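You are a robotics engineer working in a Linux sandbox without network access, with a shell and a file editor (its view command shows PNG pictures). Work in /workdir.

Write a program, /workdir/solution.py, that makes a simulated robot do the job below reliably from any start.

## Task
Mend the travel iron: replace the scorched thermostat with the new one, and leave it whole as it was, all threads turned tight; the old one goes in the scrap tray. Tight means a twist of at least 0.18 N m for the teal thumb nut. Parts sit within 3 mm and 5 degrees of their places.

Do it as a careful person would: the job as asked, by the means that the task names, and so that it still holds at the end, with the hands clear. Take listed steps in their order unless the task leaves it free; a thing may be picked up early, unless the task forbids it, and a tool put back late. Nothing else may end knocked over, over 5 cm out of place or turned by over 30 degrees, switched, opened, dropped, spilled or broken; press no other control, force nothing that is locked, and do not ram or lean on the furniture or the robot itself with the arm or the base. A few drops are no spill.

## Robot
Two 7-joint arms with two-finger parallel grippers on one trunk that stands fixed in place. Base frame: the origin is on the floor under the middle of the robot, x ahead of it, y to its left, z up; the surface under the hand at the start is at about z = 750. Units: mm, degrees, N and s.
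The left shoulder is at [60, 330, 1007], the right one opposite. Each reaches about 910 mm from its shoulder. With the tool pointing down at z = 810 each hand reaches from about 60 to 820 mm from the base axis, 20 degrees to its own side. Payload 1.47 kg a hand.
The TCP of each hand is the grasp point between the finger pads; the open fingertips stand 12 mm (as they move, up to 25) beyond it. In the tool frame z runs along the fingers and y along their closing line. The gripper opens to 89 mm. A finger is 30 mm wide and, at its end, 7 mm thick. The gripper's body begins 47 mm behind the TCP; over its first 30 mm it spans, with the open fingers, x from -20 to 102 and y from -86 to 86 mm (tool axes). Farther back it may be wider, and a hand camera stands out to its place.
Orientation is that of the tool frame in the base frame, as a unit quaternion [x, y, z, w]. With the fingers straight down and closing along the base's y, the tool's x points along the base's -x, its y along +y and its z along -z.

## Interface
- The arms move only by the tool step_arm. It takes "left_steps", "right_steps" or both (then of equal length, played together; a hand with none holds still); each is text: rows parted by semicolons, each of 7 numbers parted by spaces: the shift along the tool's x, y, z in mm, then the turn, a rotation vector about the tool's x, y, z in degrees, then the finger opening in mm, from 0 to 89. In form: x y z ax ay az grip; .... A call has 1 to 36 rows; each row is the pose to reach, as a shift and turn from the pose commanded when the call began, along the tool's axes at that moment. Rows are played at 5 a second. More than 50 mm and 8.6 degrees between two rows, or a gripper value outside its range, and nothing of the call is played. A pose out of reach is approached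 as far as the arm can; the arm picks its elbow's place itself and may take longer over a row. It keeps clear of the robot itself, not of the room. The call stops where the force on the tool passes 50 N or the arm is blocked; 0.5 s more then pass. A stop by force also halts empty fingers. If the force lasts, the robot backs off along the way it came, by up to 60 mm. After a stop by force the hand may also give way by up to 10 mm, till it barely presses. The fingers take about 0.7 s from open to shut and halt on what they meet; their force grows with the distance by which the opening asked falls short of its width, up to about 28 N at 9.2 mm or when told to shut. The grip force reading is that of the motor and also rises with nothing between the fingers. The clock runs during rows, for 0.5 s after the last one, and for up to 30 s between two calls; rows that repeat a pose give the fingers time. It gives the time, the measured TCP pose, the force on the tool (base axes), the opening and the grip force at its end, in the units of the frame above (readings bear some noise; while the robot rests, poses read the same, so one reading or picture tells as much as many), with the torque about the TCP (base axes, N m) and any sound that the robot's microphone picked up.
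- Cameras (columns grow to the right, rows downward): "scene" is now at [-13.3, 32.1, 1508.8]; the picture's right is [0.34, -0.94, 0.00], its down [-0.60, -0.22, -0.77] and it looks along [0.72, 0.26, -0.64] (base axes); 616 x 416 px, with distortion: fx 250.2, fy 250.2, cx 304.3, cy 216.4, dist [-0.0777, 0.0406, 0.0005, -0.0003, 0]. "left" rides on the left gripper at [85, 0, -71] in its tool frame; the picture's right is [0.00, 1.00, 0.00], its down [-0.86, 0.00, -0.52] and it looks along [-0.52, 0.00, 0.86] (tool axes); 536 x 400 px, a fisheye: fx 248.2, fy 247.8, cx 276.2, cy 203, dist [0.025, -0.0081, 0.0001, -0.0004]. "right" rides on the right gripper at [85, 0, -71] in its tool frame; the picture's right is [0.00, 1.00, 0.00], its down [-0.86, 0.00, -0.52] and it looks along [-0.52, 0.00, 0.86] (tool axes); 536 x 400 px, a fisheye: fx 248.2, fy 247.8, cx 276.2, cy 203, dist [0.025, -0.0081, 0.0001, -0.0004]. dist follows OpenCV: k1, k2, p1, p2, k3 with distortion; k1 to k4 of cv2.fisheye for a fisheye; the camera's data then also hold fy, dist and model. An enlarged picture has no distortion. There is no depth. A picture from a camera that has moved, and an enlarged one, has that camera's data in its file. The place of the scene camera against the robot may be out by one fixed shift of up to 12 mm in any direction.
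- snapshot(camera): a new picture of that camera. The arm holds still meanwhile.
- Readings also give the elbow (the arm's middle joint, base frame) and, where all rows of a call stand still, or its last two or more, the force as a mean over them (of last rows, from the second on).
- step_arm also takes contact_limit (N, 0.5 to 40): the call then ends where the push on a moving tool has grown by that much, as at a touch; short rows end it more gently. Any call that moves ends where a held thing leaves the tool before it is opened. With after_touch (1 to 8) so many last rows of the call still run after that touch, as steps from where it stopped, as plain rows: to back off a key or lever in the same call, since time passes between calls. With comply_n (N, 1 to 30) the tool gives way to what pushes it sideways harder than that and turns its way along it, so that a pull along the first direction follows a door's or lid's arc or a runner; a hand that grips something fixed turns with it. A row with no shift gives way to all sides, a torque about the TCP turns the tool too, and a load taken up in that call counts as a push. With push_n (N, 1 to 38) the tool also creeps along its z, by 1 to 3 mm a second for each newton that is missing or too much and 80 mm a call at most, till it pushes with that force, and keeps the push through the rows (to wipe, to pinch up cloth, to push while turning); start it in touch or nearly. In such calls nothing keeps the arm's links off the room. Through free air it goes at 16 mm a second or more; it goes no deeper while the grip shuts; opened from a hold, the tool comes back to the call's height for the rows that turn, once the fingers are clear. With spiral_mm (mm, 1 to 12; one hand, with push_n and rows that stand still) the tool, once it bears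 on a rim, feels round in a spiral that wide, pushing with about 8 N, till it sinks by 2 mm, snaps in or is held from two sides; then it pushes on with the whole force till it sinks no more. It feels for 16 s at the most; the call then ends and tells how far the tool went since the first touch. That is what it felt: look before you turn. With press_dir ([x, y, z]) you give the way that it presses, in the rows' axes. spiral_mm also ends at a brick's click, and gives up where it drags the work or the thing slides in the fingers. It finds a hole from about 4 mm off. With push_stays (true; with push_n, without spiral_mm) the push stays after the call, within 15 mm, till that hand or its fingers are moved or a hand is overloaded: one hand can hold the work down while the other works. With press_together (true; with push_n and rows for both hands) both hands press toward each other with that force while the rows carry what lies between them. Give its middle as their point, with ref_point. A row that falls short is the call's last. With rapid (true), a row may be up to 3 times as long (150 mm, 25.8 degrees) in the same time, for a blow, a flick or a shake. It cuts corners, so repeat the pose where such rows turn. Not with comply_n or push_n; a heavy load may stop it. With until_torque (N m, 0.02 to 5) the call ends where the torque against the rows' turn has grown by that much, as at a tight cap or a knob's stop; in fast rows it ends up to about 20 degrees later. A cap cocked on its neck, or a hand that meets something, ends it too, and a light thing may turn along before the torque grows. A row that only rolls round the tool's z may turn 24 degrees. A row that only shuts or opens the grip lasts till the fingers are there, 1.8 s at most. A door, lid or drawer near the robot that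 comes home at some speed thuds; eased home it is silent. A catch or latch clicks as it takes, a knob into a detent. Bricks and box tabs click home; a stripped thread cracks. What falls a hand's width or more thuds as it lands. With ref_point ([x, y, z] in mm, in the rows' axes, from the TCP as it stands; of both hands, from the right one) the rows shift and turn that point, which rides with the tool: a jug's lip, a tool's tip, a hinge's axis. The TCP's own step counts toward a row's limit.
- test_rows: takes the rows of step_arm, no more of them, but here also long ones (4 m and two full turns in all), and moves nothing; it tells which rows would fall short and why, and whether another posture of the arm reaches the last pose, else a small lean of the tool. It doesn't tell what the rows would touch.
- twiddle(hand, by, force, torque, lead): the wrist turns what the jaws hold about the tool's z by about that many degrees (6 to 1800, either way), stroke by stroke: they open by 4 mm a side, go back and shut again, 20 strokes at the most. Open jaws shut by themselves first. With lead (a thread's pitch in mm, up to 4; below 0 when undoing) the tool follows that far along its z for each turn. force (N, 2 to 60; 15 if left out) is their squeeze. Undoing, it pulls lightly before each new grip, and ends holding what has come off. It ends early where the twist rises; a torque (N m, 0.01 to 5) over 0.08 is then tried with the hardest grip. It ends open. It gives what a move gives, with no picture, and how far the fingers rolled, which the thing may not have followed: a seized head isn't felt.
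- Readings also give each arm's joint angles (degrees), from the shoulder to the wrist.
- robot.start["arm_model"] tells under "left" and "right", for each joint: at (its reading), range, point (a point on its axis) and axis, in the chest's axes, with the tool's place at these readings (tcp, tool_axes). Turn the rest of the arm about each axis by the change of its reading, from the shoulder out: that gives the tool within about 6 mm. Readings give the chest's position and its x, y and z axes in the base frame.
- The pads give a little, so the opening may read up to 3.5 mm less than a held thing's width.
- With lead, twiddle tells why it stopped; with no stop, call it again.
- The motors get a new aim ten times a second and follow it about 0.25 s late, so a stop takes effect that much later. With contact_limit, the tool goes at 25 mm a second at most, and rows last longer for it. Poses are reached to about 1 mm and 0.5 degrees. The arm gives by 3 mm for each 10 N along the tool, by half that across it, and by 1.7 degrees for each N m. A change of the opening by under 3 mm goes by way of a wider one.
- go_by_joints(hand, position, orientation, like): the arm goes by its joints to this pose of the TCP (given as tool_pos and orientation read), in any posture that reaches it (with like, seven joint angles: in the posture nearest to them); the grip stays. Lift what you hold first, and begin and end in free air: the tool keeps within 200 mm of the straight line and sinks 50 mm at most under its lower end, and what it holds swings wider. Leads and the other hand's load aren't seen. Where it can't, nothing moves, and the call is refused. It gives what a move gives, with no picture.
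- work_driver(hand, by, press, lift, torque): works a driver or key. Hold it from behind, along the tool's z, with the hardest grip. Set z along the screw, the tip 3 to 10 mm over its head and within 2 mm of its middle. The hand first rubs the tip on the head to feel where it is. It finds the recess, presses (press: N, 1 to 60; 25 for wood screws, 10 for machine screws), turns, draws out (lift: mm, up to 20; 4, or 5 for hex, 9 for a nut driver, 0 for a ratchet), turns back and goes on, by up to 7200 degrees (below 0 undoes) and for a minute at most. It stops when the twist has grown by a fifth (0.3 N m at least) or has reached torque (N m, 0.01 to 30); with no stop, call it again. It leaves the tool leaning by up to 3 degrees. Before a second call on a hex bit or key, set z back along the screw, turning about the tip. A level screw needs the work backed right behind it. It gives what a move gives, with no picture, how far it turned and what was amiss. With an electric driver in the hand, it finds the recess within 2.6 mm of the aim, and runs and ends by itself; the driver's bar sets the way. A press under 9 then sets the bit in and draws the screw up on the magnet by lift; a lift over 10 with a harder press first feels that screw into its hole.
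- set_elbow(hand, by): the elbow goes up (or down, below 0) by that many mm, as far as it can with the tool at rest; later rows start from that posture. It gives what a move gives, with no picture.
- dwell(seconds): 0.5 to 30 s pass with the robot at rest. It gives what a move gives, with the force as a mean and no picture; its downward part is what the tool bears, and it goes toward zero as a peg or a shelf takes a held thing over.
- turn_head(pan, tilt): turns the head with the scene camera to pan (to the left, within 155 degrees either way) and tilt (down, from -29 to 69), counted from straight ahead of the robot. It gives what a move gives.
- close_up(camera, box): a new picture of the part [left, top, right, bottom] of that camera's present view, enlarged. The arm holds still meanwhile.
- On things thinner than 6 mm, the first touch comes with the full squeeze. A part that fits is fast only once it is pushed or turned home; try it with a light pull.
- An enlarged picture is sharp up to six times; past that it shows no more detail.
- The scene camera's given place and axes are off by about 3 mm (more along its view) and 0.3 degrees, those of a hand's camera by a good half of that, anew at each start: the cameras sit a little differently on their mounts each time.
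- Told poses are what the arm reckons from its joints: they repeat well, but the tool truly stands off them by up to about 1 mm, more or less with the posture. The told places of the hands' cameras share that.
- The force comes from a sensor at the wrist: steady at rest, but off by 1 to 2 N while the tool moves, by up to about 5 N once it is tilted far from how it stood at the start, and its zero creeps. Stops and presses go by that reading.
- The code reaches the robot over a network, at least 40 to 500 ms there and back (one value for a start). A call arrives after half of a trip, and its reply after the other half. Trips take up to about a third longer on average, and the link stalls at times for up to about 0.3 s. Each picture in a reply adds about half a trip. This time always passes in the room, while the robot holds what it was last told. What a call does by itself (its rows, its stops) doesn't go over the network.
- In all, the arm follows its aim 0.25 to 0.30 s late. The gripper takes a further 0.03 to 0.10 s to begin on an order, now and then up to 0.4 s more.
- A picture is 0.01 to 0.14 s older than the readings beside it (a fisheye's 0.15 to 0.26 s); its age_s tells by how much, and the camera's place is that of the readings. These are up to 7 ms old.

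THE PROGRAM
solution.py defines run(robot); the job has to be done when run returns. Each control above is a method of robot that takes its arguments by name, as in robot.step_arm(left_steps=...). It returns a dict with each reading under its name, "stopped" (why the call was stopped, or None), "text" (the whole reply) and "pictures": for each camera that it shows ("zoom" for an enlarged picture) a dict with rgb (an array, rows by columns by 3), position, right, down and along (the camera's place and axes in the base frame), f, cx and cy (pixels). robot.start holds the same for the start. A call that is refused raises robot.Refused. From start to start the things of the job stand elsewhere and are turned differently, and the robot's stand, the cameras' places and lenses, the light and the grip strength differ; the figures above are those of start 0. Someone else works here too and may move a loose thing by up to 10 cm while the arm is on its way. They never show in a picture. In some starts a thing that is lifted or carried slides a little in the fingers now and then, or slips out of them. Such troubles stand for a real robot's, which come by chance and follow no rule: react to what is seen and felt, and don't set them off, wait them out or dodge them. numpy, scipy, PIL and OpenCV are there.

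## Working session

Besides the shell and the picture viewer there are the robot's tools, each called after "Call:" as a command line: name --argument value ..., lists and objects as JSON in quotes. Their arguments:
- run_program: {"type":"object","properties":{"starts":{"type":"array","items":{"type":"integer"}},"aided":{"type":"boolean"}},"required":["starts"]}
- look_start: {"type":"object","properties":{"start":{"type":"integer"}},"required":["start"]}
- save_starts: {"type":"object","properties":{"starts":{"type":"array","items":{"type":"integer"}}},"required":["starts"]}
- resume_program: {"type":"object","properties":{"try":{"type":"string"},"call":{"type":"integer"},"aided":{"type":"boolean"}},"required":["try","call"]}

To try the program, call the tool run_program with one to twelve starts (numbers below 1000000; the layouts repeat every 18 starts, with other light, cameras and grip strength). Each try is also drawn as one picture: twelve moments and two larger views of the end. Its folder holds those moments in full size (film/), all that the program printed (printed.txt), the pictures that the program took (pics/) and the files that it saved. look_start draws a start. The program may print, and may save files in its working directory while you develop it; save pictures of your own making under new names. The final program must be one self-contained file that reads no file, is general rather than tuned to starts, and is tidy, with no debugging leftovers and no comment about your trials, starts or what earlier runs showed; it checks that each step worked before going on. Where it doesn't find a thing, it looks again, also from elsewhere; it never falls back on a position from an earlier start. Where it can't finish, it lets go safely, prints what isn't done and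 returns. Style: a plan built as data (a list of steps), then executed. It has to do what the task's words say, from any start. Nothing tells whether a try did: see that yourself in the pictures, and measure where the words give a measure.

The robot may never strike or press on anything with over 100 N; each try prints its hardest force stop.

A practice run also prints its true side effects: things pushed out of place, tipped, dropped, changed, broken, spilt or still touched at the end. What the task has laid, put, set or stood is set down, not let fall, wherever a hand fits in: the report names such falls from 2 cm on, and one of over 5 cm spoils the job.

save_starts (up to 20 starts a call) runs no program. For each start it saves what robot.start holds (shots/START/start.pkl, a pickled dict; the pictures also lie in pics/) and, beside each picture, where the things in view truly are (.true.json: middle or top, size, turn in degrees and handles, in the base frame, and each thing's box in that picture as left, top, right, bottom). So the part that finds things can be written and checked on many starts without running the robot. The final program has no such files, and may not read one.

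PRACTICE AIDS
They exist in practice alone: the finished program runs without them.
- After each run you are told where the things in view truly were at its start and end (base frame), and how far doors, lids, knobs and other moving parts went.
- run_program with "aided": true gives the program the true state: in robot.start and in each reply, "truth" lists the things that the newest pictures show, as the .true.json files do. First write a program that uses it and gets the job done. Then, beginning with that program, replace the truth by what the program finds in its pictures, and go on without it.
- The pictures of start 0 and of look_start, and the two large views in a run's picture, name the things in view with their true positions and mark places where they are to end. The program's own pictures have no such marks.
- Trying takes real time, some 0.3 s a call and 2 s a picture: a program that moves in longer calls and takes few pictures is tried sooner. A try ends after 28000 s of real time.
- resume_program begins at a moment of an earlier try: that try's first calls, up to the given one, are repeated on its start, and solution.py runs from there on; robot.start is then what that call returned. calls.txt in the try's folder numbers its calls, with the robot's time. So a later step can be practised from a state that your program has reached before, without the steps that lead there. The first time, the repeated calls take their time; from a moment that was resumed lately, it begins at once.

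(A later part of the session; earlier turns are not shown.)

```bash
cd /workdir && cat src/e_bench.py
```

```text
# ---------------------------------------------------------------- what lies where

TABLE_HEIGHT = 750.0
CELL = 5.0  # of the table's map
MAP_X, MAP_Y = np.arange(250, 1100, CELL), np.arange(-600, 900, CELL)
FITS, SURE = 0.55, 0.74  # agreement with a picture: of a thing that is expected, and of one that is sought
LYING = (4, 4, 0, 0, 0, 6)  # doubt about a thing that lies on something level
ANYHOW = (4, 4, 4, 8, 8, 8)


def cells(points):
    """Where points lie on the table's map."""
    return (np.asarray(points)[..., 1::-1] - (MAP_Y[0], MAP_X[0])) / CELL


def on_map(layer, points):
    return sample(layer, np.atleast_3d(cells(points).T).T).reshape(np.shape(points)[:-1])


def stamp(layer, points, value):
    cv2.fillConvexPoly(layer, cv2.convexHull(cells(points).round().astype(np.int32)), value)


class Bench:
    """The poses of the things, and the ways of the arms between them."""

    def __init__(self, robot):
        self.arms = [Arm(robot, "left"), Arm(robot, "right")]
        self.poses = {}  # of the things that are not in a hand
        self.stack = [SOLE, OLD, SKIRT, WHEEL, TANK, HANDLE, NUT]  # the parts in the iron
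        self.heading = 0.0  # of the iron's nose
        self.table = TABLE_HEIGHT
        self.top = np.ones((len(MAP_X), len(MAP_Y)), np.uint8)  # map of the table's top
        self.clutter = []  # (shape, pose) round whatever else stands there

    def others(self, *things):
        return [(t.walls or t.shape, pose) for t, pose in self.poses.items() if t not in things]

    def iron(self, *more):
        """The parts that are in the iron now, as one shape."""
        return joined(*[(part.shape, part.seat) for part in [*self.stack, *more]])

    def place_iron(self, pose):
        self.heading = heading(pose[:3, 0])
        self.poses.update({part: pose @ part.seat for part in self.stack})

    # ---- room

    def room(self, shape, pose, *ignored):
        return min([60.0] + [gap(shape, pose, *obstacle) for obstacle in self.others(*ignored) + self.clutter])

    def altitude(self, shape, pose):
        return apply(pose, shape.corners)[:, 2].min() - self.table

    def resting(self, thing, point, attitude):
        """The pose of a thing that lies on the table so, with its middle over the point."""
        x, y, _ = point - apply(attitude, thing.shape.middle)
        return shift(x, y, -self.altitude(thing.shape, attitude)) @ attitude

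    def inland_map(self):
        """For each place on the table, how far it is from the edge."""
        return cv2.distanceTransform(self.top, cv2.DIST_L2, 5) * CELL

    def free_map(self, thing):
        """For each place on the table, how far it is from any other thing and from a rim along the edge."""
        free = self.top.copy()
        for shape, pose in self.others(thing) + self.clutter:
            stamp(free, apply(pose, shape.corners), 0)
        return np.minimum(cv2.distanceTransform(free, cv2.DIST_L2, 5) * CELL, self.inland_map() - 25)

    def height_map(self, spread):
        """For each place on the table, the height of the tallest thing within the spread."""
        heights = np.full(self.top.shape, self.table, np.float32)
        solids = [apply(pose, solid) for shape, pose in self.others() + self.clutter for solid in shape.solids]
        for solid in sorted(solids, key=lambda solid: solid[:, 2].max()):
            stamp(heights, solid, solid[:, 2].max())
        return cv2.dilate(heights, np.ones([2 * round(spread / CELL) + 1] * 2))

    # ---- ways

    def way(self, arm, target):
        """Poses from over the arm's place to over the target: low, and rather round things than over them."""
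        heights, inland = self.height_map(20), self.inland_map()
        body = hand_shape(round(arm.width)).cover
        if arm.load:
            body = np.r_[body, apply(arm.hold, arm.load.shape.cover)]
        line = np.array([arm.aim, *arm.between(arm.aim, target, 12 if arm.load else 25)])
        bodies = body @ line[:, :3, :3].transpose(0, 2, 1)
        start, end = line[[0, -1], :3, 3]
        aside, low = apply(turn(z=heading(end - start)), (0, 1, 0)), min(start[2], end[2])
        options = []
        for share, bulge in [(0.5, 0), *itertools.product((0.1, 0.5, 0.9), (50, -50, 100, -100, 160, -160))]:
            corners = np.array([start, start + share * (end - start) + bulge * aside, end])
            lengths = np.r_[0, norm(np.diff(corners[:, :2], axis=0)).cumsum()]
            if lengths[2] > 2 * norm((end - start)[:2]) + 1:
                continue
            points = np.transpose([np.interp(np.linspace(0, lengths[2], len(line)), lengths, c) for c in corners.T])
            floor = maximum_filter1d((on_map(heights, points[:, None] + bodies) - bodies[..., 2]).max(1), 3)
            floor = np.minimum(np.maximum.accumulate(floor), np.maximum.accumulate(floor[::-1])[::-1])
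            brink = np.maximum(110 - on_map(inland, points), 0).mean() if arm.load else 0
            for clearance in (20, 14, 8):
                poses = line.copy()
                poses[:, :3, 3] = np.c_[points[:, :2], np.maximum(floor + clearance, low)]
                overreach = max(-min(map(arm.spare_reach, poses)), 0)
                cost = lengths[2] * (1 + (poses[:, 2, 3].mean() - low) / 40 + brink / 20)
                options.append((cost - 40 * clearance + 500 * overreach, poses))
        return list(min(options, key=lambda option: option[0])[1])

    def travel(self, arm, target):
        way = self.way(arm, target)
        if norm(six_of(inv(way[0]) @ way[-1])) < 5:
            way = [arm.aim]
        for leg in (way[:1], way[1:], [target]):
            if any(norm(six_of(inv(arm.aim) @ pose)) > 0.1 for pose in leg):
                arm.go(*leg, stride=25 if arm.load else 40)

    def stand_aside(self, arm):
        if norm(arm.aim[:3, 3] - arm.aside[:3, 3]) > 10:
            self.travel(arm, arm.aside)
            arm.raise_elbow()

    def withdraw(self):
        for arm in self.arms:
            self.stand_aside(arm)


# ---------------------------------------------------------------- looking

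class Lookout(Bench):
    """Finds and measures the things on the bench."""

    def __init__(self, robot):
        super().__init__(robot)
        self.robot = robot
        self.head, self.head_pose = Camera(robot, "scene"), None

    # ---- pictures

    def scene_view(self, points):
        return self.head.view(self.head_pose, points, 1)

    def overview(self):
        return self.scene_view(block([330, 1000], [-430, 680], [self.table]))

    def vantages(self, arm, point, distance, yaws):
        """Tool poses from which the arm's camera sees the point past the fingers."""
        gaze = MOUNT[:3, 3] + distance * apply(turn(y=-15), UP)
        outward = heading(point - arm.shoulder)
        for lean, yaw in itertools.product((0, 15, 30), yaws):
            attitude = turn(z=outward) @ turn(y=-lean) @ turn(z=yaw - outward) @ DOWNWARD
            tool = shift(*point - apply(attitude, gaze)) @ attitude
            if arm.spare_reach(tool) > 3 and abs(arm.roll_at(tool)) < 150 and self.room(hand_shape(89), tool) > 15:
                yield tool

    def call_in(self, arm):
        """Give this arm the table to itself, with its camera calibrated."""
        for other in self.arms:
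            if other is not arm:
                self.stand_aside(other)
        if not arm.calibrated:
            self.calibrate(arm)

    # ---- the table and the iron

    def chart(self, view):
        """Map the table's top, and put a shape round everything large that is not known."""
        grid = block(MAP_X, MAP_Y, [self.table]).reshape(len(MAP_X), len(MAP_Y), 3)
        pixels = view.pixels(inv(view.camera), grid)
        wood = sample(view.coloured(WOOD).astype(np.uint8), pixels) * view.inside(pixels)
        _, labels, stats, _ = cv2.connectedComponentsWithStats(cv2.morphologyEx(wood, cv2.MORPH_OPEN, np.ones((5, 5))))
        if len(stats) < 2:
            raise Mishap("the table is not in view")
        top = (labels == 1 + stats[1:, cv2.CC_STAT_AREA].argmax()).astype(np.uint8)
        cv2.fillConvexPoly(top, cv2.convexHull(cv2.findNonZero(top)), 1)
        self.top = np.pad(top[1:-1, 1:-1], 1)
        unknown = self.top * (1 - wood)
        for known in self.others():
            unknown[sample(view.silhouette(*known), pixels) > 0] = 0
        unknown = cv2.morphologyEx(unknown, cv2.MORPH_OPEN, np.ones((30, 30)))
        self.clutter = []
        for patch in cv2.findContours(unknown, cv2.RETR_EXTERNAL, cv2.CHAIN_APPROX_SIMPLE)[0]:
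            outline = cv2.boxPoints(cv2.minAreaRect(patch))[:, ::-1] * CELL + (MAP_X[0], MAP_Y[0])
            self.clutter.append((Shape([level(outline, 0, 280)], spacing=20.0), shift(z=self.table)))

    def find_iron(self):
        self.poses.clear()
        whole = Thing("iron", self.iron(PLATE), PLATE.colour)
        for pan, tilt in [(5, 50), (20, 42), (-10, 42)]:
            self.robot.turn_head(pan=pan, tilt=tilt)
            picture = self.robot.snapshot(camera="scene")["pictures"]["scene"]
            self.head_pose = shift(*picture["position"])
            self.head_pose[:3, :3] = np.c_[picture["right"], picture["down"], picture["along"]]
            overview = self.overview()
            self.chart(overview)
            self.clutter = []
            pose = self.spot(whole, overview, (8, 8, 8, 0, 0, 6))
            if pose is not None:
                sink = shift(z=self.table - pose[2, 3])
                self.head_pose = overview.camera = sink @ self.head_pose
                self.poses[PLATE] = sink @ pose
                self.place_iron(sink @ pose)
                self.chart(overview)
                return
        raise Trouble("the iron is not to be found")

    def calibrate(self, arm):
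        """Find how a hand's camera sits, from its fingers; the first hand also measures the iron."""
        free = self.free_map(None)
        spots = block(MAP_X[::6], MAP_Y[::6], [self.table])
        spots = spots[on_map(free, spots) > min(0.5 * free.max(), 110)]
        backdrop = spots[norm(spots - (arm.shoulder + (500, 0, 0))).argmin()]
        self.travel(arm, next(self.vantages(arm, backdrop, 260, [90 * arm.side]), arm.aside))
        fingers = arm.finger_sights()
        first = not any(other.calibrated for other in self.arms)
        views, iron = self.iron_views(arm) if first else [], self.iron()
        plate, mount = self.poses[PLATE], arm.mount

        def solved(x):
            return shift(*x[:3]) @ mount @ turn(*x[3:6]), plate @ nudge(x[6:12]), plate @ nudge(x[6:12] + x[12:18])

        def sights(x):
            camera, stand, sole = solved(x)
            seen = [(view, FINGER, inv(camera) @ finger) for view, finger in fingers]
            for (stand_view, iron_view, tool), error in zip(views, x[18:].reshape(-1, 3)):
                back = inv(shift(*error) @ tool @ camera)
                seen += [(stand_view, PLATE.shape, back @ stand), (iron_view, iron, back @ sole)]
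            return seen

        sigma = [1.5, 1, 2.5, 0.3, 0.3, 0.3, 4, 4, 1, 0, 0, 1, 1, 1, 0, 0, 0, 0.5] + [0.35] * 3 * len(views)
        x, fitting = align(sights, sigma, 3)
        if fitting < FITS:
            raise Mishap(f"the {arm.name} camera does not see what it should")
        arm.mount, stand, sole = solved(x)
        arm.calibrated = True
        if first:
            self.table = stand[2, 3]
            self.place_stand(stand)
            self.place_iron(sole)

    def place_stand(self, pose):
        """Take a better pose for the stand; the head's camera was off by as much."""
        self.head_pose = shift(*(pose - self.poses[PLATE])[:3, 3]) @ self.head_pose
        self.poses[PLATE] = pose
        self.place_iron(pose)

    def iron_views(self, arm):
        """Pictures of the iron from several sides: (view of the stand, view of the iron, tool pose)."""
        views, whole = [], self.iron(PLATE)
        for side in (180, 90, 0):
            plate = self.poses[PLATE]
            yaws = self.heading + side + np.array([0, -30, 30])
            tool = next(self.vantages(arm, apply(plate, (0, 0, 50)), 205, yaws), None)
            if tool is None:
                continue
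            self.travel(arm, tool)
            view = arm.look(apply(plate, whole.skin))
            if not views:
                self.place_stand(fit([view], whole, search([view], whole, [plate], 25)[0], LYING, 5)[0])
            views.append((view.behind(self.others(PLATE)), view, arm.pose))
        if not views:
            raise Trouble("the iron is out of reach")
        return views

    def go_over_iron(self):
        """Bring an open hand over the iron; gives its arm."""
        post = self.poses[SOLE] @ shift(*STUD) @ shift(z=51) @ DOWNWARD
        arm = max(self.arms, key=lambda arm: min(arm.spare_reach(post), 0))
        self.call_in(arm)
        self.travel(arm, post)
        arm.grip(89)
        return arm

    def measure_iron(self):
        """Refresh the iron's pose, for it can shift a little in its stand; gives the arm that looked."""
        arm, iron, pose = self.go_over_iron(), Thing("iron", self.iron(), ANY_COLOUR), self.poses[SOLE]
        view = arm.look(apply(pose, iron.shape.skin)).behind(self.others(*self.stack))
        pose, agreement = track(view, iron, pose, [pose @ turn(z=yaw) for yaw in (-1.5, 0, 1.5)], 6, LYING)
        if agreement < FITS:
            raise Mishap("the iron does not look as it should")
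        self.place_iron(pose)
        return arm

    # ---- things that are about where they were

    def refresh(self, thing, view, enough=FITS):
        """Update a thing's pose; tells whether the view shows it about where it was."""
        pose = self.poses[thing]
        yaws = range(-8, 9, 2) if len(thing.yaws(pose, 2)) > 1 else [0]
        variants = [about(apply(pose, thing.shape.middle), turn(z=yaw)) @ pose for yaw in yaws]
        pose, agreement = track(view.behind(self.others(thing)), thing, pose, variants, 10, (*LYING[:5], max(yaws)))
        if agreement > enough:
            self.poses[thing] = pose
        return agreement > enough

    def sees(self, arm, thing, enough=FITS):
        """Refresh a thing's pose from where the hand is; tells whether it is there."""
        view = arm.look(apply(self.poses[thing], thing.shape.skin), 8)
        return self.refresh(thing, view.behind([(arm.load.shape, arm.pose @ arm.hold)] if arm.load else []), enough)

    def measure(self, arm, thing):
        if not self.sees(arm, thing):
            raise Mishap(f"the {thing.name} is not where it should be")

    def review(self):
        """Check with the head's camera what lies on the table; gives what is no longer there."""
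        self.withdraw()
        loose = [thing for thing in self.poses if thing is not PLATE and thing not in self.stack]
        gone = [t for t in loose if not self.refresh(t, self.scene_view(apply(self.poses[t], t.shape.skin)))]
        for thing in gone:
            del self.poses[thing]
        return gone

    # ---- things that may be anywhere

    def patches(self, thing, view, overlap):
        """The points on the table where the view shows something like the thing."""
        height = self.table + np.ptp(thing.shape.corners[:, 2]) / 2
        return [point for point in blobs(view.behind(self.others()), thing, height, overlap) if on_map(self.top, point)
                and all(shape.depth(apply(inv(pose), [point]))[0] < 0 for shape, pose in self.clutter)]

    def lying(self, thing, point, rest):
        """The poses of a thing that lies so at this point, turned every way."""
        return [self.resting(thing, point, turn(z=self.heading + yaw) @ rest.attitude)
                for yaw in thing.yaws(rest.attitude, 8)]

    def spot(self, thing, overview, sigma=LYING):
        """The pose of a thing that the head's camera sees upright on the table, or None."""
        reach = 0.7 * thing.shape.radius + 14
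        for point in self.patches(thing, overview, 0)[:4]:
            view = self.scene_view(point + block([-1, 1], [-1, 1], [0]) * (thing.shape.radius + reach / 2))
            views = [view.behind(self.others())]
            guesses = search(views, thing.shape, self.lying(thing, point, thing.rests[0]), reach)
            pose, agreement = best_fit(views, thing, guesses[:3], sigma, 4)
            if agreement > (FITS + SURE) / 2:
                return pose
        return None

    def find(self, thing):
        self.withdraw()
        pose = self.spot(thing, self.overview())
        self.poses[thing] = self.hunt(thing) if pose is None else pose

    def hunt(self, thing):
        """The pose of a thing that may lie anywhere and anyhow."""
        visited = []
        for point in self.leads(thing):
            if all(norm((point - other)[:2]) > 20 for other in visited):
                visited.append(point)
                pose, agreement = self.examine(thing, point)
                if agreement > SURE:
                    return thing.rest_at(pose)[1]
        raise Trouble(f"the {thing.name} is not to be found")

    def leads(self, thing):
        """Points worth a close look: what the head sees, the iron, what the hands see round it, the stand."""
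        self.withdraw()
        yield from self.patches(thing, self.overview(), 0.3)[:3]
        plate = self.poses[PLATE]
        yield apply(plate @ thing.seat, thing.shape.middle)
        for place in sorted(block([0, 220, -220, 440, -440], [-70, 150], [0]), key=norm):
            for view in self.views_of(apply(plate, place), 150, 1):
                yield from self.patches(thing, view, 0.3)[:2]
        yield from apply(plate, sorted(block(range(-100, 101, 50), [-50, 0, 50], [20]), key=norm))

    def views_of(self, point, radius, count):
        """Pictures of what lies round a point, from as many sides, by the hand that reaches best."""
        distance = 150 + radius + 0.5 * (min(on_map(self.height_map(80), point) - self.table, 130))
        posts = {}
        for arm in sorted(self.arms, key=lambda arm: norm(arm.shoulder - point) + 150 * (not arm.calibrated)):
            sides = [arm.side * (side + np.array([0, 25, -25])) for side in (70, 160, 250)]
            tools = [next(self.vantages(arm, point, distance, yaws), None) for yaws in sides]
            posts[arm] = [tool for tool in tools if tool is not None][:count]
        arm, views = max(posts, key=lambda arm: len(posts[arm])), []
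        for tool in posts[arm]:
            self.call_in(arm)
            self.travel(arm, tool)
            arm.grip(89)
            views.append(arm.look(point + block([-radius, radius], [-radius, radius], [0])))
        return views

    def examine(self, thing, point):
        """The likeliest pose of a thing near a point, and its agreement with pictures from several sides."""
        shape, reach = thing.shape, 0.5 * thing.shape.radius + 22
        views = [view.behind(self.others()) for view in self.views_of(point, shape.radius + reach / 2, 3)]
        if not views:
            return None, 0.0
        flat = [self.lying(thing, point, rest) for rest in thing.rests]
        guesses = [guess for poses in flat for guess in search(views, shape, poses, reach)[:2]]
        on_table = best_fit(views, thing, guesses, LYING, 3)
        if on_table[1] > 0.85 or len(views) == 1:
            return on_table
        tumbles = Rotation.random(1200 if thing.period else 200, 0).as_rotvec(degrees=True)
        poses = sum(flat, [self.resting(thing, point, turn(*tumble)) for tumble in tumbles])
        guesses = [on_table[0]]
        for height in np.arange(12, min(on_map(self.height_map(reach), point) - self.table, 80) + 13, 28):
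            guesses += search(views, shape, [raised(pose, height) for pose in poses], reach, 15)[:8]
        anyhow = best_fit(views, thing, guesses, ANYHOW, 5)
        return anyhow if anyhow[1] > on_table[1] and apart(shape, anyhow[0], on_table[0]) > 3 else on_table
```

```bash
cd /workdir && cat src/f_job.py
```

```text
# ---------------------------------------------------------------- the job

ATTEMPTS = 8  # at one step
SLACK = 14  # by how much the fingers open wider than a part
HOVER = 60  # how far over the table things are carried, at least
PITCH = 1.0  # of the nut's thread
THREAD = 6.5  # how far over its seat the nut meets the thread
STUD = (30, 0, 119)  # its tip, in the iron's frame
TIGHT = 0.3  # N m


class Job(Bench):
    """The steps of the plan."""

    def __init__(self, robot):
        super().__init__(robot)
        self.tried = collections.Counter()  # the grips taken in this step
        self.home = None  # where the iron stood at first

    def perform(self, step, *parts):
        """Do one step; after a mishap, see how things stand and try anew."""
        self.tried.clear()
        for attempt in range(ATTEMPTS):
            try:
                if attempt:
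                    self.recover(*parts)
                return step(self, *parts)
            except Mishap as mishap:
                print(f"Trying again: {mishap}.")
        raise Trouble("it went wrong too often")

    def survey(self):
        for arm in self.arms:
            arm.raise_elbow()
        self.find_iron()
        self.call_in(self.arms[0])
        self.home = self.poses[SOLE]

    def find_supplies(self):
        self.review([TRAY, NEW])
        self.withdraw()
        self.chart(self.overview())

    def take_off(self, part):
        self.bring(part, self.parking_places, self.set_down)

    def scrap(self, part):
        self.bring(part, self.tray_places, self.set_in_tray)

    def put_on(self, part):
        self.bring(part, self.seats, self.insert)

    def straighten(self):
        """Slide the iron back, if the work has shifted it in its stand."""
        arm = self.inspect()
        if norm((self.home - self.poses[SOLE])[:3, 3]) > 1.5:
            grip = HANDLE.grips[0]
            self.grasp(arm, HANDLE, grip)
            arm.feel(self.home @ HANDLE.seat @ grip.pose, 12)
            arm.grip(grip.width + SLACK)
            self.inspect()

    # ---- where a part may go

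    def seats(self, part):
        return [self.poses[SOLE] @ part.seat @ turn(z=yaw) for yaw in range(0, 360, part.period or 360)]

    def tray_places(self, part):
        return [self.poses[TRAY] @ shift(x, 0, TRAY_FLOOR) @ turn(z=yaw)
                for x in (0, -15, 15) for yaw in range(0, 360, 30)]

    def free_places(self, part, near, attitudes, count):
        """Poses on the table with room all round, nearest to a point first."""
        free = self.free_map(part)
        spots = block(MAP_X[::4], MAP_Y[::4], [self.table])
        spots = spots[self.on_map(free, spots) > 50]
        places, taken = [], []
        for spot in spots[np.argsort(norm(spots - near))]:
            if any(norm(spot - other) < 50 for other in taken):
                continue
            poses = [self.resting(part, spot, attitude) for attitude in attitudes]
            if all(self.on_map(free, apply(pose, part.shape.skin)).min() > 42 for pose in poses):
                places += poses
                taken.append(spot)
                if len(taken) == count:
                    break
        return places

    def parking_places(self, part):
        attitude = turn(z=self.heading) @ turn(y=part.slant)
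        return self.free_places(part, self.poses[SOLE][:3, 3] + (-90, 230, 0), [attitude], 6)

    def relay_places(self, part):
        """Places where a part can be laid down to be taken anew, by either hand."""
        attitudes = [turn(z=yaw) @ turn(y=part.slant) for yaw in range(0, 360, 45)]
        return self.free_places(part, np.array([500, 0, self.table]), attitudes, 4)

    # ---- choosing hand and grip

    def rise(self, part, pose):
        """How far over this pose the hand comes in and goes out."""
        seated = norm((inv(self.poses[SOLE] @ part.seat) @ pose)[:3, 3]) < 15
        return part.lift if seated else HOVER

    def effort(self, arm, part, pose, grip):
        """How awkward it is to hold the part so at this pose; infinite if the arm can't."""
        tool = pose @ grip.pose
        above = raised(tool, self.rise(part, pose))
        spare = min(arm.spare_reach(tool), arm.spare_reach(above))
        if spare < -2 or abs(arm.roll_at(tool)) > 155:
            return np.inf
        hand, shut = hand_shape(round(grip.width + SLACK)), hand_shape(round(grip.width))
        if self.altitude(shut, tool) < 0:
            return np.inf
        room = min(self.room(shut, tool, part), self.room(hand, tool, part), self.room(hand, above, part))
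        if room < 0:
            return np.inf
        usual = self.poses[SOLE] @ DOWNWARD
        return (angle(tool[:3, 2], -UP) / 15 + 10 / (2 + room) + 20 / (5 + spare)
                + angle(tool[:3, 0], usual[:3, 0]) / 180 + self.arms.index(arm))

    def route(self, part, goals, exact):
        """The next leg of the easiest way to a goal: (arm, grip, where to, whether that is the goal)."""
        holder = next((arm for arm in self.arms if arm.load is part), None)
        grasps = list(itertools.product(self.arms, part.grips))
        if holder:
            firsts = [(0.0, holder, Grip(inv(holder.hold), holder.width, self.holds_exactly(holder)))]
        else:
            firsts = [(self.effort(arm, part, self.poses[part], grip) + self.tried[grip] ** 2 / 3, arm, grip)
                      for arm, grip in grasps if grip.exact or part not in self.stack]

        def legs(starts, ends, must_be_exact):
            return [(cost + self.effort(arm, part, end, grip) + 0.02 * k, arm, grip, end)
                    for cost, arm, grip in starts if cost < np.inf and grip.exact >= must_be_exact
                    for k, end in enumerate(ends)]

        def easiest(options):
            return min(options, key=lambda option: option[0], default=(np.inf,))

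        cost, *leg = easiest(legs(firsts, goals, exact))
        if cost < np.inf:
            return *leg, True
        lasts = [easiest(legs([(0.0, arm, grip)], goals, exact))[:3] for arm, grip in grasps]
        lasts = [last for last in lasts if last[0] < np.inf]
        options = []
        for place in self.relay_places(part):
            onward = min((cost + self.effort(arm, part, place, grip) for cost, arm, grip in lasts), default=np.inf)
            if onward < np.inf:
                options += legs([(cost + onward, arm, grip) for cost, arm, grip in firsts], [place], False)
        cost, *leg = easiest(options)
        if cost == np.inf:
            raise Mishap(f"no hand can take the {part.name} to its place")
        return *leg, False

    def holds_exactly(self, arm):
        errors = [six_of(arm.hold @ grip.pose) for grip in arm.load.grips if grip.exact]
        return any(norm(e[:3]) < 8 and norm(e[3:5]) < 8 and abs(e[5]) < 20 for e in errors)

    def bring(self, part, places, finish):
        """Take a part to one of its places, by way of the table if no one grip can do it."""
        for _ in range(ATTEMPTS):
            arm, grip, goal, last = self.route(part, places(part), finish == self.insert)
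            self.call_in(arm)
            if not arm.load:
                self.pick(arm, part, grip)
            if last:
                return finish(arm, goal)
            self.set_down(arm, goal)
        raise Mishap(f"the {part.name} did not get to its place")

    # ---- after a mishap

    def recover(self, *parts):
        """Get the hands free and clear, and see how things stand."""
        self.let_go()
        if self.home is not None:
            for part in parts:
                self.seek_in_iron(part)
            self.review(parts)
            self.inspect()

    def let_go(self):
        """Put down whatever the hands hold, and lift them clear."""
        for arm in self.arms:
            if arm.load and arm.width > 10 and self.back_off(arm):
                self.lay_aside(arm)
            arm.load = None
            arm.grip(max(arm.opening, arm.width + SLACK * (arm.opening == 0)))
            self.back_off(arm)

    def back_off(self, arm):
        """Go straight up, as far as is needed and in reach; tells whether the way was free."""
        needed = self.table + 175 - arm.aim[2, 3]
        ups = [raised(arm.aim, by) for by in np.arange(needed, 0, -3)]
        up = next((up for up in ups if arm.spare_reach(up) > -2), None)
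        return up is None or not arm.feel(up, 15)

    def lay_aside(self, arm):
        """Lower the held part on a free spot, however it sits in the fingers."""
        part, tool = arm.load, arm.aim
        spots = block(MAP_X[::4], MAP_Y[::4], [self.table])
        spots = spots[self.on_map(self.free_map(part), spots) > part.shape.radius + 40]
        for spot in spots[np.argsort(norm(spots - tool[:3, 3]) + norm(spots - arm.shoulder) / 2)]:
            low = shift(*spot - tool[:3, 3]) @ tool
            low = raised(low, -self.altitude(hand_shape(round(arm.width)), low))
            above = raised(low, part.shape.radius + 20)
            if arm.spare_reach(above) > 10 and abs(arm.roll_at(above)) < 155:
                self.travel(arm, above)
                for force in (2.5, 5):
                    arm.feel(low, force)
                return
        raise Trouble(f"there is no room to put the {part.name} down")

    def seek_in_iron(self, part):
        """See whether a part that got away sits in the iron."""
        self.stack = [other for other in self.stack if other is not part]
        self.poses[part] = self.poses[SOLE] @ part.seat
        if self.refresh(part, self.go_over_iron().look(apply(self.poses[part], part.shape.skin), 8)):
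            self.stack.append(part)
        else:
            del self.poses[part]

    # ---- handling

    def grasp(self, arm, part, grip):
        rise = min(self.rise(part, self.poses[part]), HOVER)
        self.tried[grip] += 1
        arm.grip(grip.width + SLACK)
        self.travel(arm, raised(self.poses[part] @ grip.pose, rise))
        self.measure(arm, part)
        target = self.poses[part] @ grip.pose
        arm.settle(raised(target, rise))
        if arm.feel(target, 6):
            raise Mishap(f"the fingers met something at the {part.name}")
        arm.grip(0)
        if abs(arm.width - grip.width) > 3.5:
            raise Mishap(f"the fingers did not shut on the {part.name}")

    def pick(self, arm, part, grip):
        self.grasp(arm, part, grip)
        hold = inv(arm.pose) @ self.poses[part]
        clear = arm.aim[2, 3] + self.rise(part, self.poses[part])
        if part in self.stack:
            if part is NUT:
                self.unscrew(arm)
            self.stack.remove(part)
        del self.poses[part]
        arm.load, arm.hold = part, hold
        if arm.feel(raised(arm.aim, clear - arm.aim[2, 3]), 15):
            raise Mishap(f"the {part.name} did not come up")
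        self.check_hold(arm)

    def unscrew(self, arm):
        for _ in range(6):
            arm.twiddle(by=-1800, force=30, lead=-PITCH, torque=0.6)
            if arm.opening == 0:
                return
        raise Mishap("the nut did not come off")

    def check_hold(self, arm):
        """Measure how the part sits in the fingers."""
        part, yaw = arm.load, 2 * bool(arm.load.period)
        view = arm.look(apply(arm.pose @ arm.hold, part.shape.skin), 7).behind(self.others())
        if arm.width < 10:
            raise Mishap(f"the {part.name} slipped out of the fingers")
        known = arm.pose @ arm.hold
        slid = [arm.pose @ shift(z=down) @ about((0, 0, 15), turn(y=pitch)) @ arm.hold
                for down in range(-3, 13, 3) for pitch in range(-40, 41, 4)]
        pose, fitting = track(view, part.shape, known, slid, 5, (3, 1, 1.5, 1, 4, yaw), arm.pose)
        if fitting < FITS:
            raise Mishap(f"the {part.name} is not in the fingers as it was")
        unslid, fitting_unslid = fit([view], part.shape, known, (1.5, 1, 0.2, 0.05, 0.05, yaw), 2.5, arm.pose)
        if apart(part.shape, pose, unslid) < 2.2 and fitting_unslid > fitting - 0.08:
            pose = unslid
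        arm.hold = inv(arm.pose) @ pose

    def hover(self, arm, goal):
        """Bring the held part right over its goal."""
        rise = self.rise(arm.load, goal)
        self.travel(arm, raised(goal @ inv(arm.hold), rise))
        self.check_hold(arm)
        arm.settle(raised(goal @ inv(arm.hold), rise))

    def release(self, arm, pose):
        part, arm.load = arm.load, None
        self.poses[part] = pose
        arm.grip(arm.width + SLACK)
        arm.go(raised(arm.aim, min(self.rise(part, pose), HOVER)), 15)

    def height(self, arm, goal):
        """How far the held part is over its goal."""
        middle = arm.load.shape.middle
        return (apply(arm.pose @ arm.hold, middle) - apply(goal, middle))[2]

    def lower(self, arm, goal, force, tolerance):
        """Lower the held part till it bears on something; tells whether that is at the goal."""
        touched = arm.feel(raised(arm.aim, -self.height(arm, goal) - 8), force)
        if arm.width < 10 or self.height(arm, goal) > tolerance:
            self.check_hold(arm)
        return touched and self.height(arm, goal) <= tolerance

    def set_down(self, arm, goal):
        part = arm.load
        self.hover(arm, goal)
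        if not (self.lower(arm, goal, 2.5, 4) or self.lower(arm, goal, 5, 4)):
            raise Mishap(f"the {part.name} did not come to rest where it should")
        self.release(arm, goal)
        self.measure(arm, part)

    def set_in_tray(self, arm, goal):
        in_tray = inv(self.poses[TRAY]) @ goal
        self.travel(arm, raised(goal @ inv(arm.hold), HOVER))
        self.measure(arm, TRAY)
        self.set_down(arm, self.poses[TRAY] @ in_tray)

    # ---- fitting

    def insert(self, arm, goal):
        part = arm.load
        self.hover(arm, goal)
        self.ease_in(arm, goal, 2.8 + THREAD * (part is NUT))
        self.stack.append(part)
        if part is NUT:
            self.screw(arm, goal)
        else:
            self.release(arm, goal)
        arm = self.inspect()
        seat = self.poses[part]
        self.measure(arm, part)
        error = six_of(inv(seat) @ self.poses[part])
        if norm(error[:3]) > 2.5 or abs(error[5]) > 3.5:
            raise Mishap(f"the {part.name} does not sit right")

    def ease_in(self, arm, goal, tolerance):
        """Lower a part on its pins; where it catches, try again a little to each side."""
        part, stud = arm.load, apply(self.poses[SOLE], STUD)
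        lowest, tries = np.inf, 0
        while not self.lower(arm, goal, 6 if tries else 3.5, tolerance):
            height = self.height(arm, goal)
            lowest, tries = (height, 1) if height < lowest - 2 else (lowest, tries + 1)
            if tries == 1:
                continue
            if tries > 14:
                raise Mishap(f"the {part.name} sticks {height:.0f} mm over its seat")
            if part in (SKIRT, HANDLE) and height < part.lift - 18 and tries % 3 != 2:
                nudged = about(stud, turn(z=0.6 * (tries // 3) * (-1) ** (tries % 3))) @ goal
            else:
                nudged = shift(*apply(turn(z=137.5 * tries), (0.7 * np.sqrt(tries - 2), 0, 0))) @ goal
            arm.feel(raised(nudged @ inv(arm.hold), height + 3), 12)

    def screw(self, arm, goal):
        """Run the held nut down, and see that it is tight at two tries in a row."""
        arm.load, self.poses[NUT] = None, goal
        upright = min((goal @ grip.pose for grip in NUT.grips if grip.exact),
                      key=lambda tool: angle(tool[:3, 0], arm.aim[:3, 0]))
        tight = []
        for _ in range(12):
            stopped = arm.twiddle(by=360, force=30, lead=PITCH, torque=TIGHT)["stopped"]
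            tight.append("torque asked for" in (stopped or ""))
            if tight[-2:] == [True, True]:
                break
            arm.feel(raised(upright, 2), 10)
        else:
            raise Mishap("the nut did not get tight")
        if len(tight) < THREAD / PITCH - 1:
            raise Mishap("the nut got stuck on its way down")

    def go_over_iron(self):
        """Bring an open hand over the iron; gives its arm."""
        post = self.poses[SOLE] @ shift(*STUD) @ shift(z=51) @ DOWNWARD
        arm = max(self.arms, key=lambda arm: min(arm.spare_reach(post), 0))
        self.call_in(arm)
        self.travel(arm, post)
        arm.grip(89)
        return arm

    def inspect(self):
        arm = self.go_over_iron()
        self.measure_iron(arm)
        return arm


PLAN = [
    ("find the iron", Job.survey),
    ("find the scrap tray and the new thermostat", Job.find_supplies),
    ("unscrew the thumb nut", Job.take_off, NUT),
    ("take off the handle", Job.take_off, HANDLE),
    ("take off the water tank", Job.take_off, TANK),
    ("take off the heat wheel", Job.take_off, WHEEL),
    ("take off the skirt", Job.take_off, SKIRT),
    ("put the scorched thermostat in the scrap tray", Job.scrap, OLD),
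    ("measure the empty soleplate", Job.inspect),
    ("put in the new thermostat", Job.put_on, NEW),
    ("put on the skirt", Job.put_on, SKIRT),
    ("put on the heat wheel", Job.put_on, WHEEL),
    ("put on the water tank", Job.put_on, TANK),
    ("put on the handle", Job.put_on, HANDLE),
    ("screw on the thumb nut", Job.put_on, NUT),
    ("leave the iron where it stood", Job.straighten),
    ("take the hands away", Job.withdraw),
]


def run(robot):
    job = Job(robot)
    for done, (_, step, *parts) in enumerate(PLAN):
        try:
            job.perform(step, *parts)
        except (Trouble, robot.Refused) as trouble:
            with contextlib.suppress(Trouble, Mishap, robot.Refused):
                job.let_go()
            print(f"Stopped: {trouble}. Not done: {'; '.join(text for text, *_ in PLAN[done:])}.")
            return
    print("The iron is mended.")
```

```bash
cd /workdir && cat dev/trace.py && cat build.py && cat dev/off.py
```

```text
# ================================================================ development tracing (not in the final program)
import pickle as _pk, sys as _sys, time as _time, traceback as _tb
from PIL import Image as _Im
np.set_printoptions(precision=2, suppress=True, linewidth=220)
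_S = dict(n=0, clock=0, truth={}, log=None, job=None)
def _log(*a):
    print('[%d %.0f]' % (_S['n'], _S['clock']), *a, file=_S['log'], flush=True)
def _who(k=2):
    f, out = _sys._getframe(k), []
    while f and len(out) < 4:
        if not f.f_code.co_name.startswith(('_', '<')) and f.f_code.co_name not in ('play', 'wrapped', 'call'): out.append(f.f_code.co_name)
        f = f.f_back
    return '<'.join(out)
class _Spy:
    def __init__(s, r): s.r = r; s.start = r.start; s.Refused = r.Refused
    def __getattr__(s, name):
        def call(**kw):
            try: rep = getattr(s.r, name)(**kw)
            except Exception as e:
                _log('REFUSED', name, kw, e); raise
            _S['n'] += 1; _S['clock'] = rep.get('clock', _S['clock'])
            if rep.get('pictures'): _S['truth'] = {t['name']: t for t in rep.get('truth') or [] if 'centre' in t}
            h = kw.get('hand') or ('left' if 'left_steps' in kw else 'right' if 'right_steps' in kw else None)
            if h and h + '_tool_pos' in rep:
                R = Rotation.from_quat(rep[h + '_orientation']).as_matrix()
                extra = [l[:230] for l in rep['text'].split('\n') if not l.startswith(('left', 'right', 'chest', 'head', 'clock')) and 'changed by as much' not in l]
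                _log(' ', _who(), h[0], rep[h + '_tool_pos'], 'yaw %.1f lean %.1f' % (heading(-R[:, 0]), angle(R[:, 2], -UP)), 'F', rep[h + '_wrist_force'], 'M', rep[h + '_moment'], 'w', rep[h + '_width'], 'g', rep[h + '_grasp_force'],
                     'J', np.round(rep[h + '_joint angles']).astype(int).tolist(), {k: v for k, v in kw.items() if k not in ('hand', 'left_steps', 'right_steps', 'position', 'orientation', 'like')} or '', 'STOP' if rep['stopped'] else '', extra or '')
            else: _log(' ', _who(), name, kw)
            return rep
        return call
_THINGS = [PLATE, TRAY, SOLE, OLD, NEW, SKIRT, WHEEL, TANK, HANDLE, NUT]
def _draw(view, items, name):
    im = view.rgb.copy()
    for shape, seen in items:
        for u, v in view.contour(shape, seen)[1].round().astype(int): im[v, u] = (255, 0, 0); im[v, u + 1] = (255, 255, 0)
    _Im.fromarray(im[::-1, ::-1] if im.shape[0] == im.shape[1] else im).save(name + '.jpg', quality=88)
_view_init = View.__init__
def _view(self, picture, camera, blockers=()):
    _view_init(self, picture, camera, blockers); self.n = _S['n']; self.truth = _S['truth']; j = _S['job']
    _pk.dump(dict(picture, rgb=cv2.imencode('.png', picture['rgb'])[1], camera=camera, truth=_S['truth'], who=_who(), table=j.table, poses={t.name: p for t, p in j.poses.items()}, stack=[t.name for t in j.stack],
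                  arms={a.name: dict(pose=a.pose, width=a.width, load=a.load and a.load.name, hold=a.hold, mount=a.mount) for a in j.arms}), open('v%04d.pkl' % self.n, 'wb'))
View.__init__ = _view
_fit = fit
def fit(views, shape, pose, sigma, span=2.0, axes=None):
    found, q = _fit(views, shape, pose, sigma, span, axes)
    names = [t.name for t in _THINGS if t.shape is shape] or ['iron']
    name, mid = names[0].split()[-1], apply(found, shape.middle if names != ['iron'] else SOLE.shape.middle)
    near = [t for n, t in views[0].truth.items() if n.split()[-1] == name.replace('iron', 'soleplate')]
    t = min(near, key=lambda t: norm(mid - t['centre']), default=None)
    _log('FIT', _who(), name, 'q %.2f' % q, 'mid', mid, 'yaw %.1f tilt %.1f' % (heading(found[:3, 0]), angle(found[:3, 2], UP)), 'moved', six_of(inv(pose @ shift(*shape.middle)) @ found @ shift(*shape.middle)), 'ERR %s yaw %s tilt %s' % (mid - t['centre'], t['yaw'], t['tilt']) if t else '')
    if q > getattr(views[0], 'best', {}).get(name, -1):
        views[0].best = dict(getattr(views[0], 'best', {}), **{name: q}); _draw(views[0], [(shape, inv(views[0].camera) @ found)], 'f%04d_%s' % (views[0].n, name))
    return found, q
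def _wrap(cls, name, after):
    fn = getattr(cls, name)
    def wrapped(self, *a, **k):
        t = _time.process_time(); r = fn(self, *a, **k); after(self, r, _time.process_time() - t, *a); return r
    setattr(cls, name, wrapped)
_wrap(Bench, 'calibrate', lambda s, r, t, arm: _log('CAL', arm.name, (arm.mount - MOUNT)[:3, 3], six_of(inv(MOUNT) @ arm.mount)[3:], 'plate', six_of(s.poses[PLATE]), 'sole', six_of(s.poses[SOLE]), 'cpu %.1f' % t))
_wrap(Bench, 'chart', lambda s, r, t, *a: _log('CHART', [c.corners[:4, :2].round().tolist() for c in s.clutter]))
_wrap(Job, 'route', lambda s, r, t, part, *a: _log('ROUTE', part.name, r[0].name, 'grip', six_of(r[1].pose @ DOWNWARD), 'to', six_of(r[2]), r[3], 'cpu %.1f' % t))
_wrap(Job, 'hover', lambda s, r, t, *a: _log('HOVER off', six_of(inv(a[1]) @ a[0].pose @ a[0].hold), 'hold', six_of(DOWNWARD @ a[0].hold)))
_wrap(Job, 'lower', lambda s, r, t, *a: _log('LOWER', a[0].load.name, r, 'off', six_of(inv(a[1]) @ a[0].pose @ a[0].hold), 'F', a[0].force))
_minit = Mishap.__init__
def _mishap(self, *a): _minit(self, *a); _log('MISHAP', a)
Mishap.__init__ = _mishap
def _state(j):
    return dict(poses={t.name: p for t, p in j.poses.items()}, stack=[t.name for t in j.stack], clutter=[c.corners for c in j.clutter],
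                plain={k: v for k, v in vars(j).items() if k not in ('robot', 'arms', 'poses', 'stack', 'clutter', 'tried')},
                arms=[dict(mount=a.mount, calibrated=a.calibrated, aim=a.aim, opening=a.opening, hold=a.hold, load=a.load and a.load.name) for a in j.arms])
def _restore(j, s):
    T = {t.name: t for t in _THINGS}
    vars(j).update(s['plain']); j.poses = {T[n]: p for n, p in s['poses'].items()}; j.stack = [T[n] for n in s['stack']]; j.clutter = [Shape([c], spacing=20.) for c in s['clutter']]
    for a, d in zip(j.arms, s['arms']): vars(a).update(d); a.load = T.get(d['load'])
_run, _RESUME, _STEPS = run, None, slice(None)
def run(robot):
    _S['log'] = open('log.txt', 'w')
    def traced(k, text, step):
        def go(job, *a):
            if _S['job'] is None:
                _S['job'] = job
                if _RESUME:
                    import base64, zlib; st = _pk.loads(zlib.decompress(base64.b64decode(_RESUME))); _restore(job, st); _S['n'] = st['n']
            _log('STEP', k, text)
            if _S.get('k') != k: _pk.dump(dict(_state(job), n=_S['n']), open('state%02d.pkl' % k, 'wb'))
            _S['k'] = k
            step(job, *a)
        return go
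    PLAN[:] = [(text, traced(k, text, step), *a) for k, (text, step, *a) in enumerate(PLAN)][_STEPS]
    try: _run(_Spy(robot))
    except Exception: print(_tb.format_exc()[-1200:])
"""build.py [final | dev | resume RUN STEP [END]] [+extra.py]"""
import sys, glob, base64, zlib, pickle
a = [x for x in sys.argv[1:] if not x.startswith('+')]; extra = [x[1:] for x in sys.argv[1:] if x.startswith('+')]
s = ''.join(open(f).read() for f in sorted(glob.glob('/workdir/src/*.py')))
if a[0] != 'final':
    s += open('/workdir/dev/trace.py').read()
    if a[0] == 'resume':
        b = open('%s/state%02d.pkl' % (a[1], int(a[2])), 'rb').read()
        s += '_RESUME = %r\n_STEPS = slice(%s, %s)\n' % (base64.b64encode(zlib.compress(b)), a[2], a[3] if len(a) > 3 else None)
        print('call', pickle.loads(b)['n'])
    elif len(a) > 1: s += '_STEPS = slice(0, %s)\n' % a[1]
    for f in extra: s += open(f).read()
open('/workdir/solution.py', 'w').write(s); compile(s, 'solution.py', 'exec')
"""offline helpers: load recorded views"""
import sys,glob,pickle,cv2,numpy as np
exec(''.join(open(f).read() for f in sorted(glob.glob('/workdir/src/*.py'))))
np.set_printoptions(precision=2,suppress=True,linewidth=200)
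T={t.name:t for t in [PLATE,TRAY,SOLE,OLD,NEW,SKIRT,WHEEL,TANK,HANDLE,NUT]}
def load(f):
    d=pickle.load(open(f,'rb')); d['rgb']=cv2.imdecode(d['rgb'],1); d['n']=int(f[-8:-4])
    d['arm']=None if d['camera'][2,3]>1400 else min(d['arms'],key=lambda a:norm((d['arms'][a]['pose']@d['arms'][a]['mount']-d['camera'])[:3,3]))
    return d
def hues(rgb):
    r,g,b=np.log(np.moveaxis(cv2.GaussianBlur(rgb.astype(np.float32),(0,0),.9),2,0)+4)
    return np.dstack([r-g,b-g,g])
```

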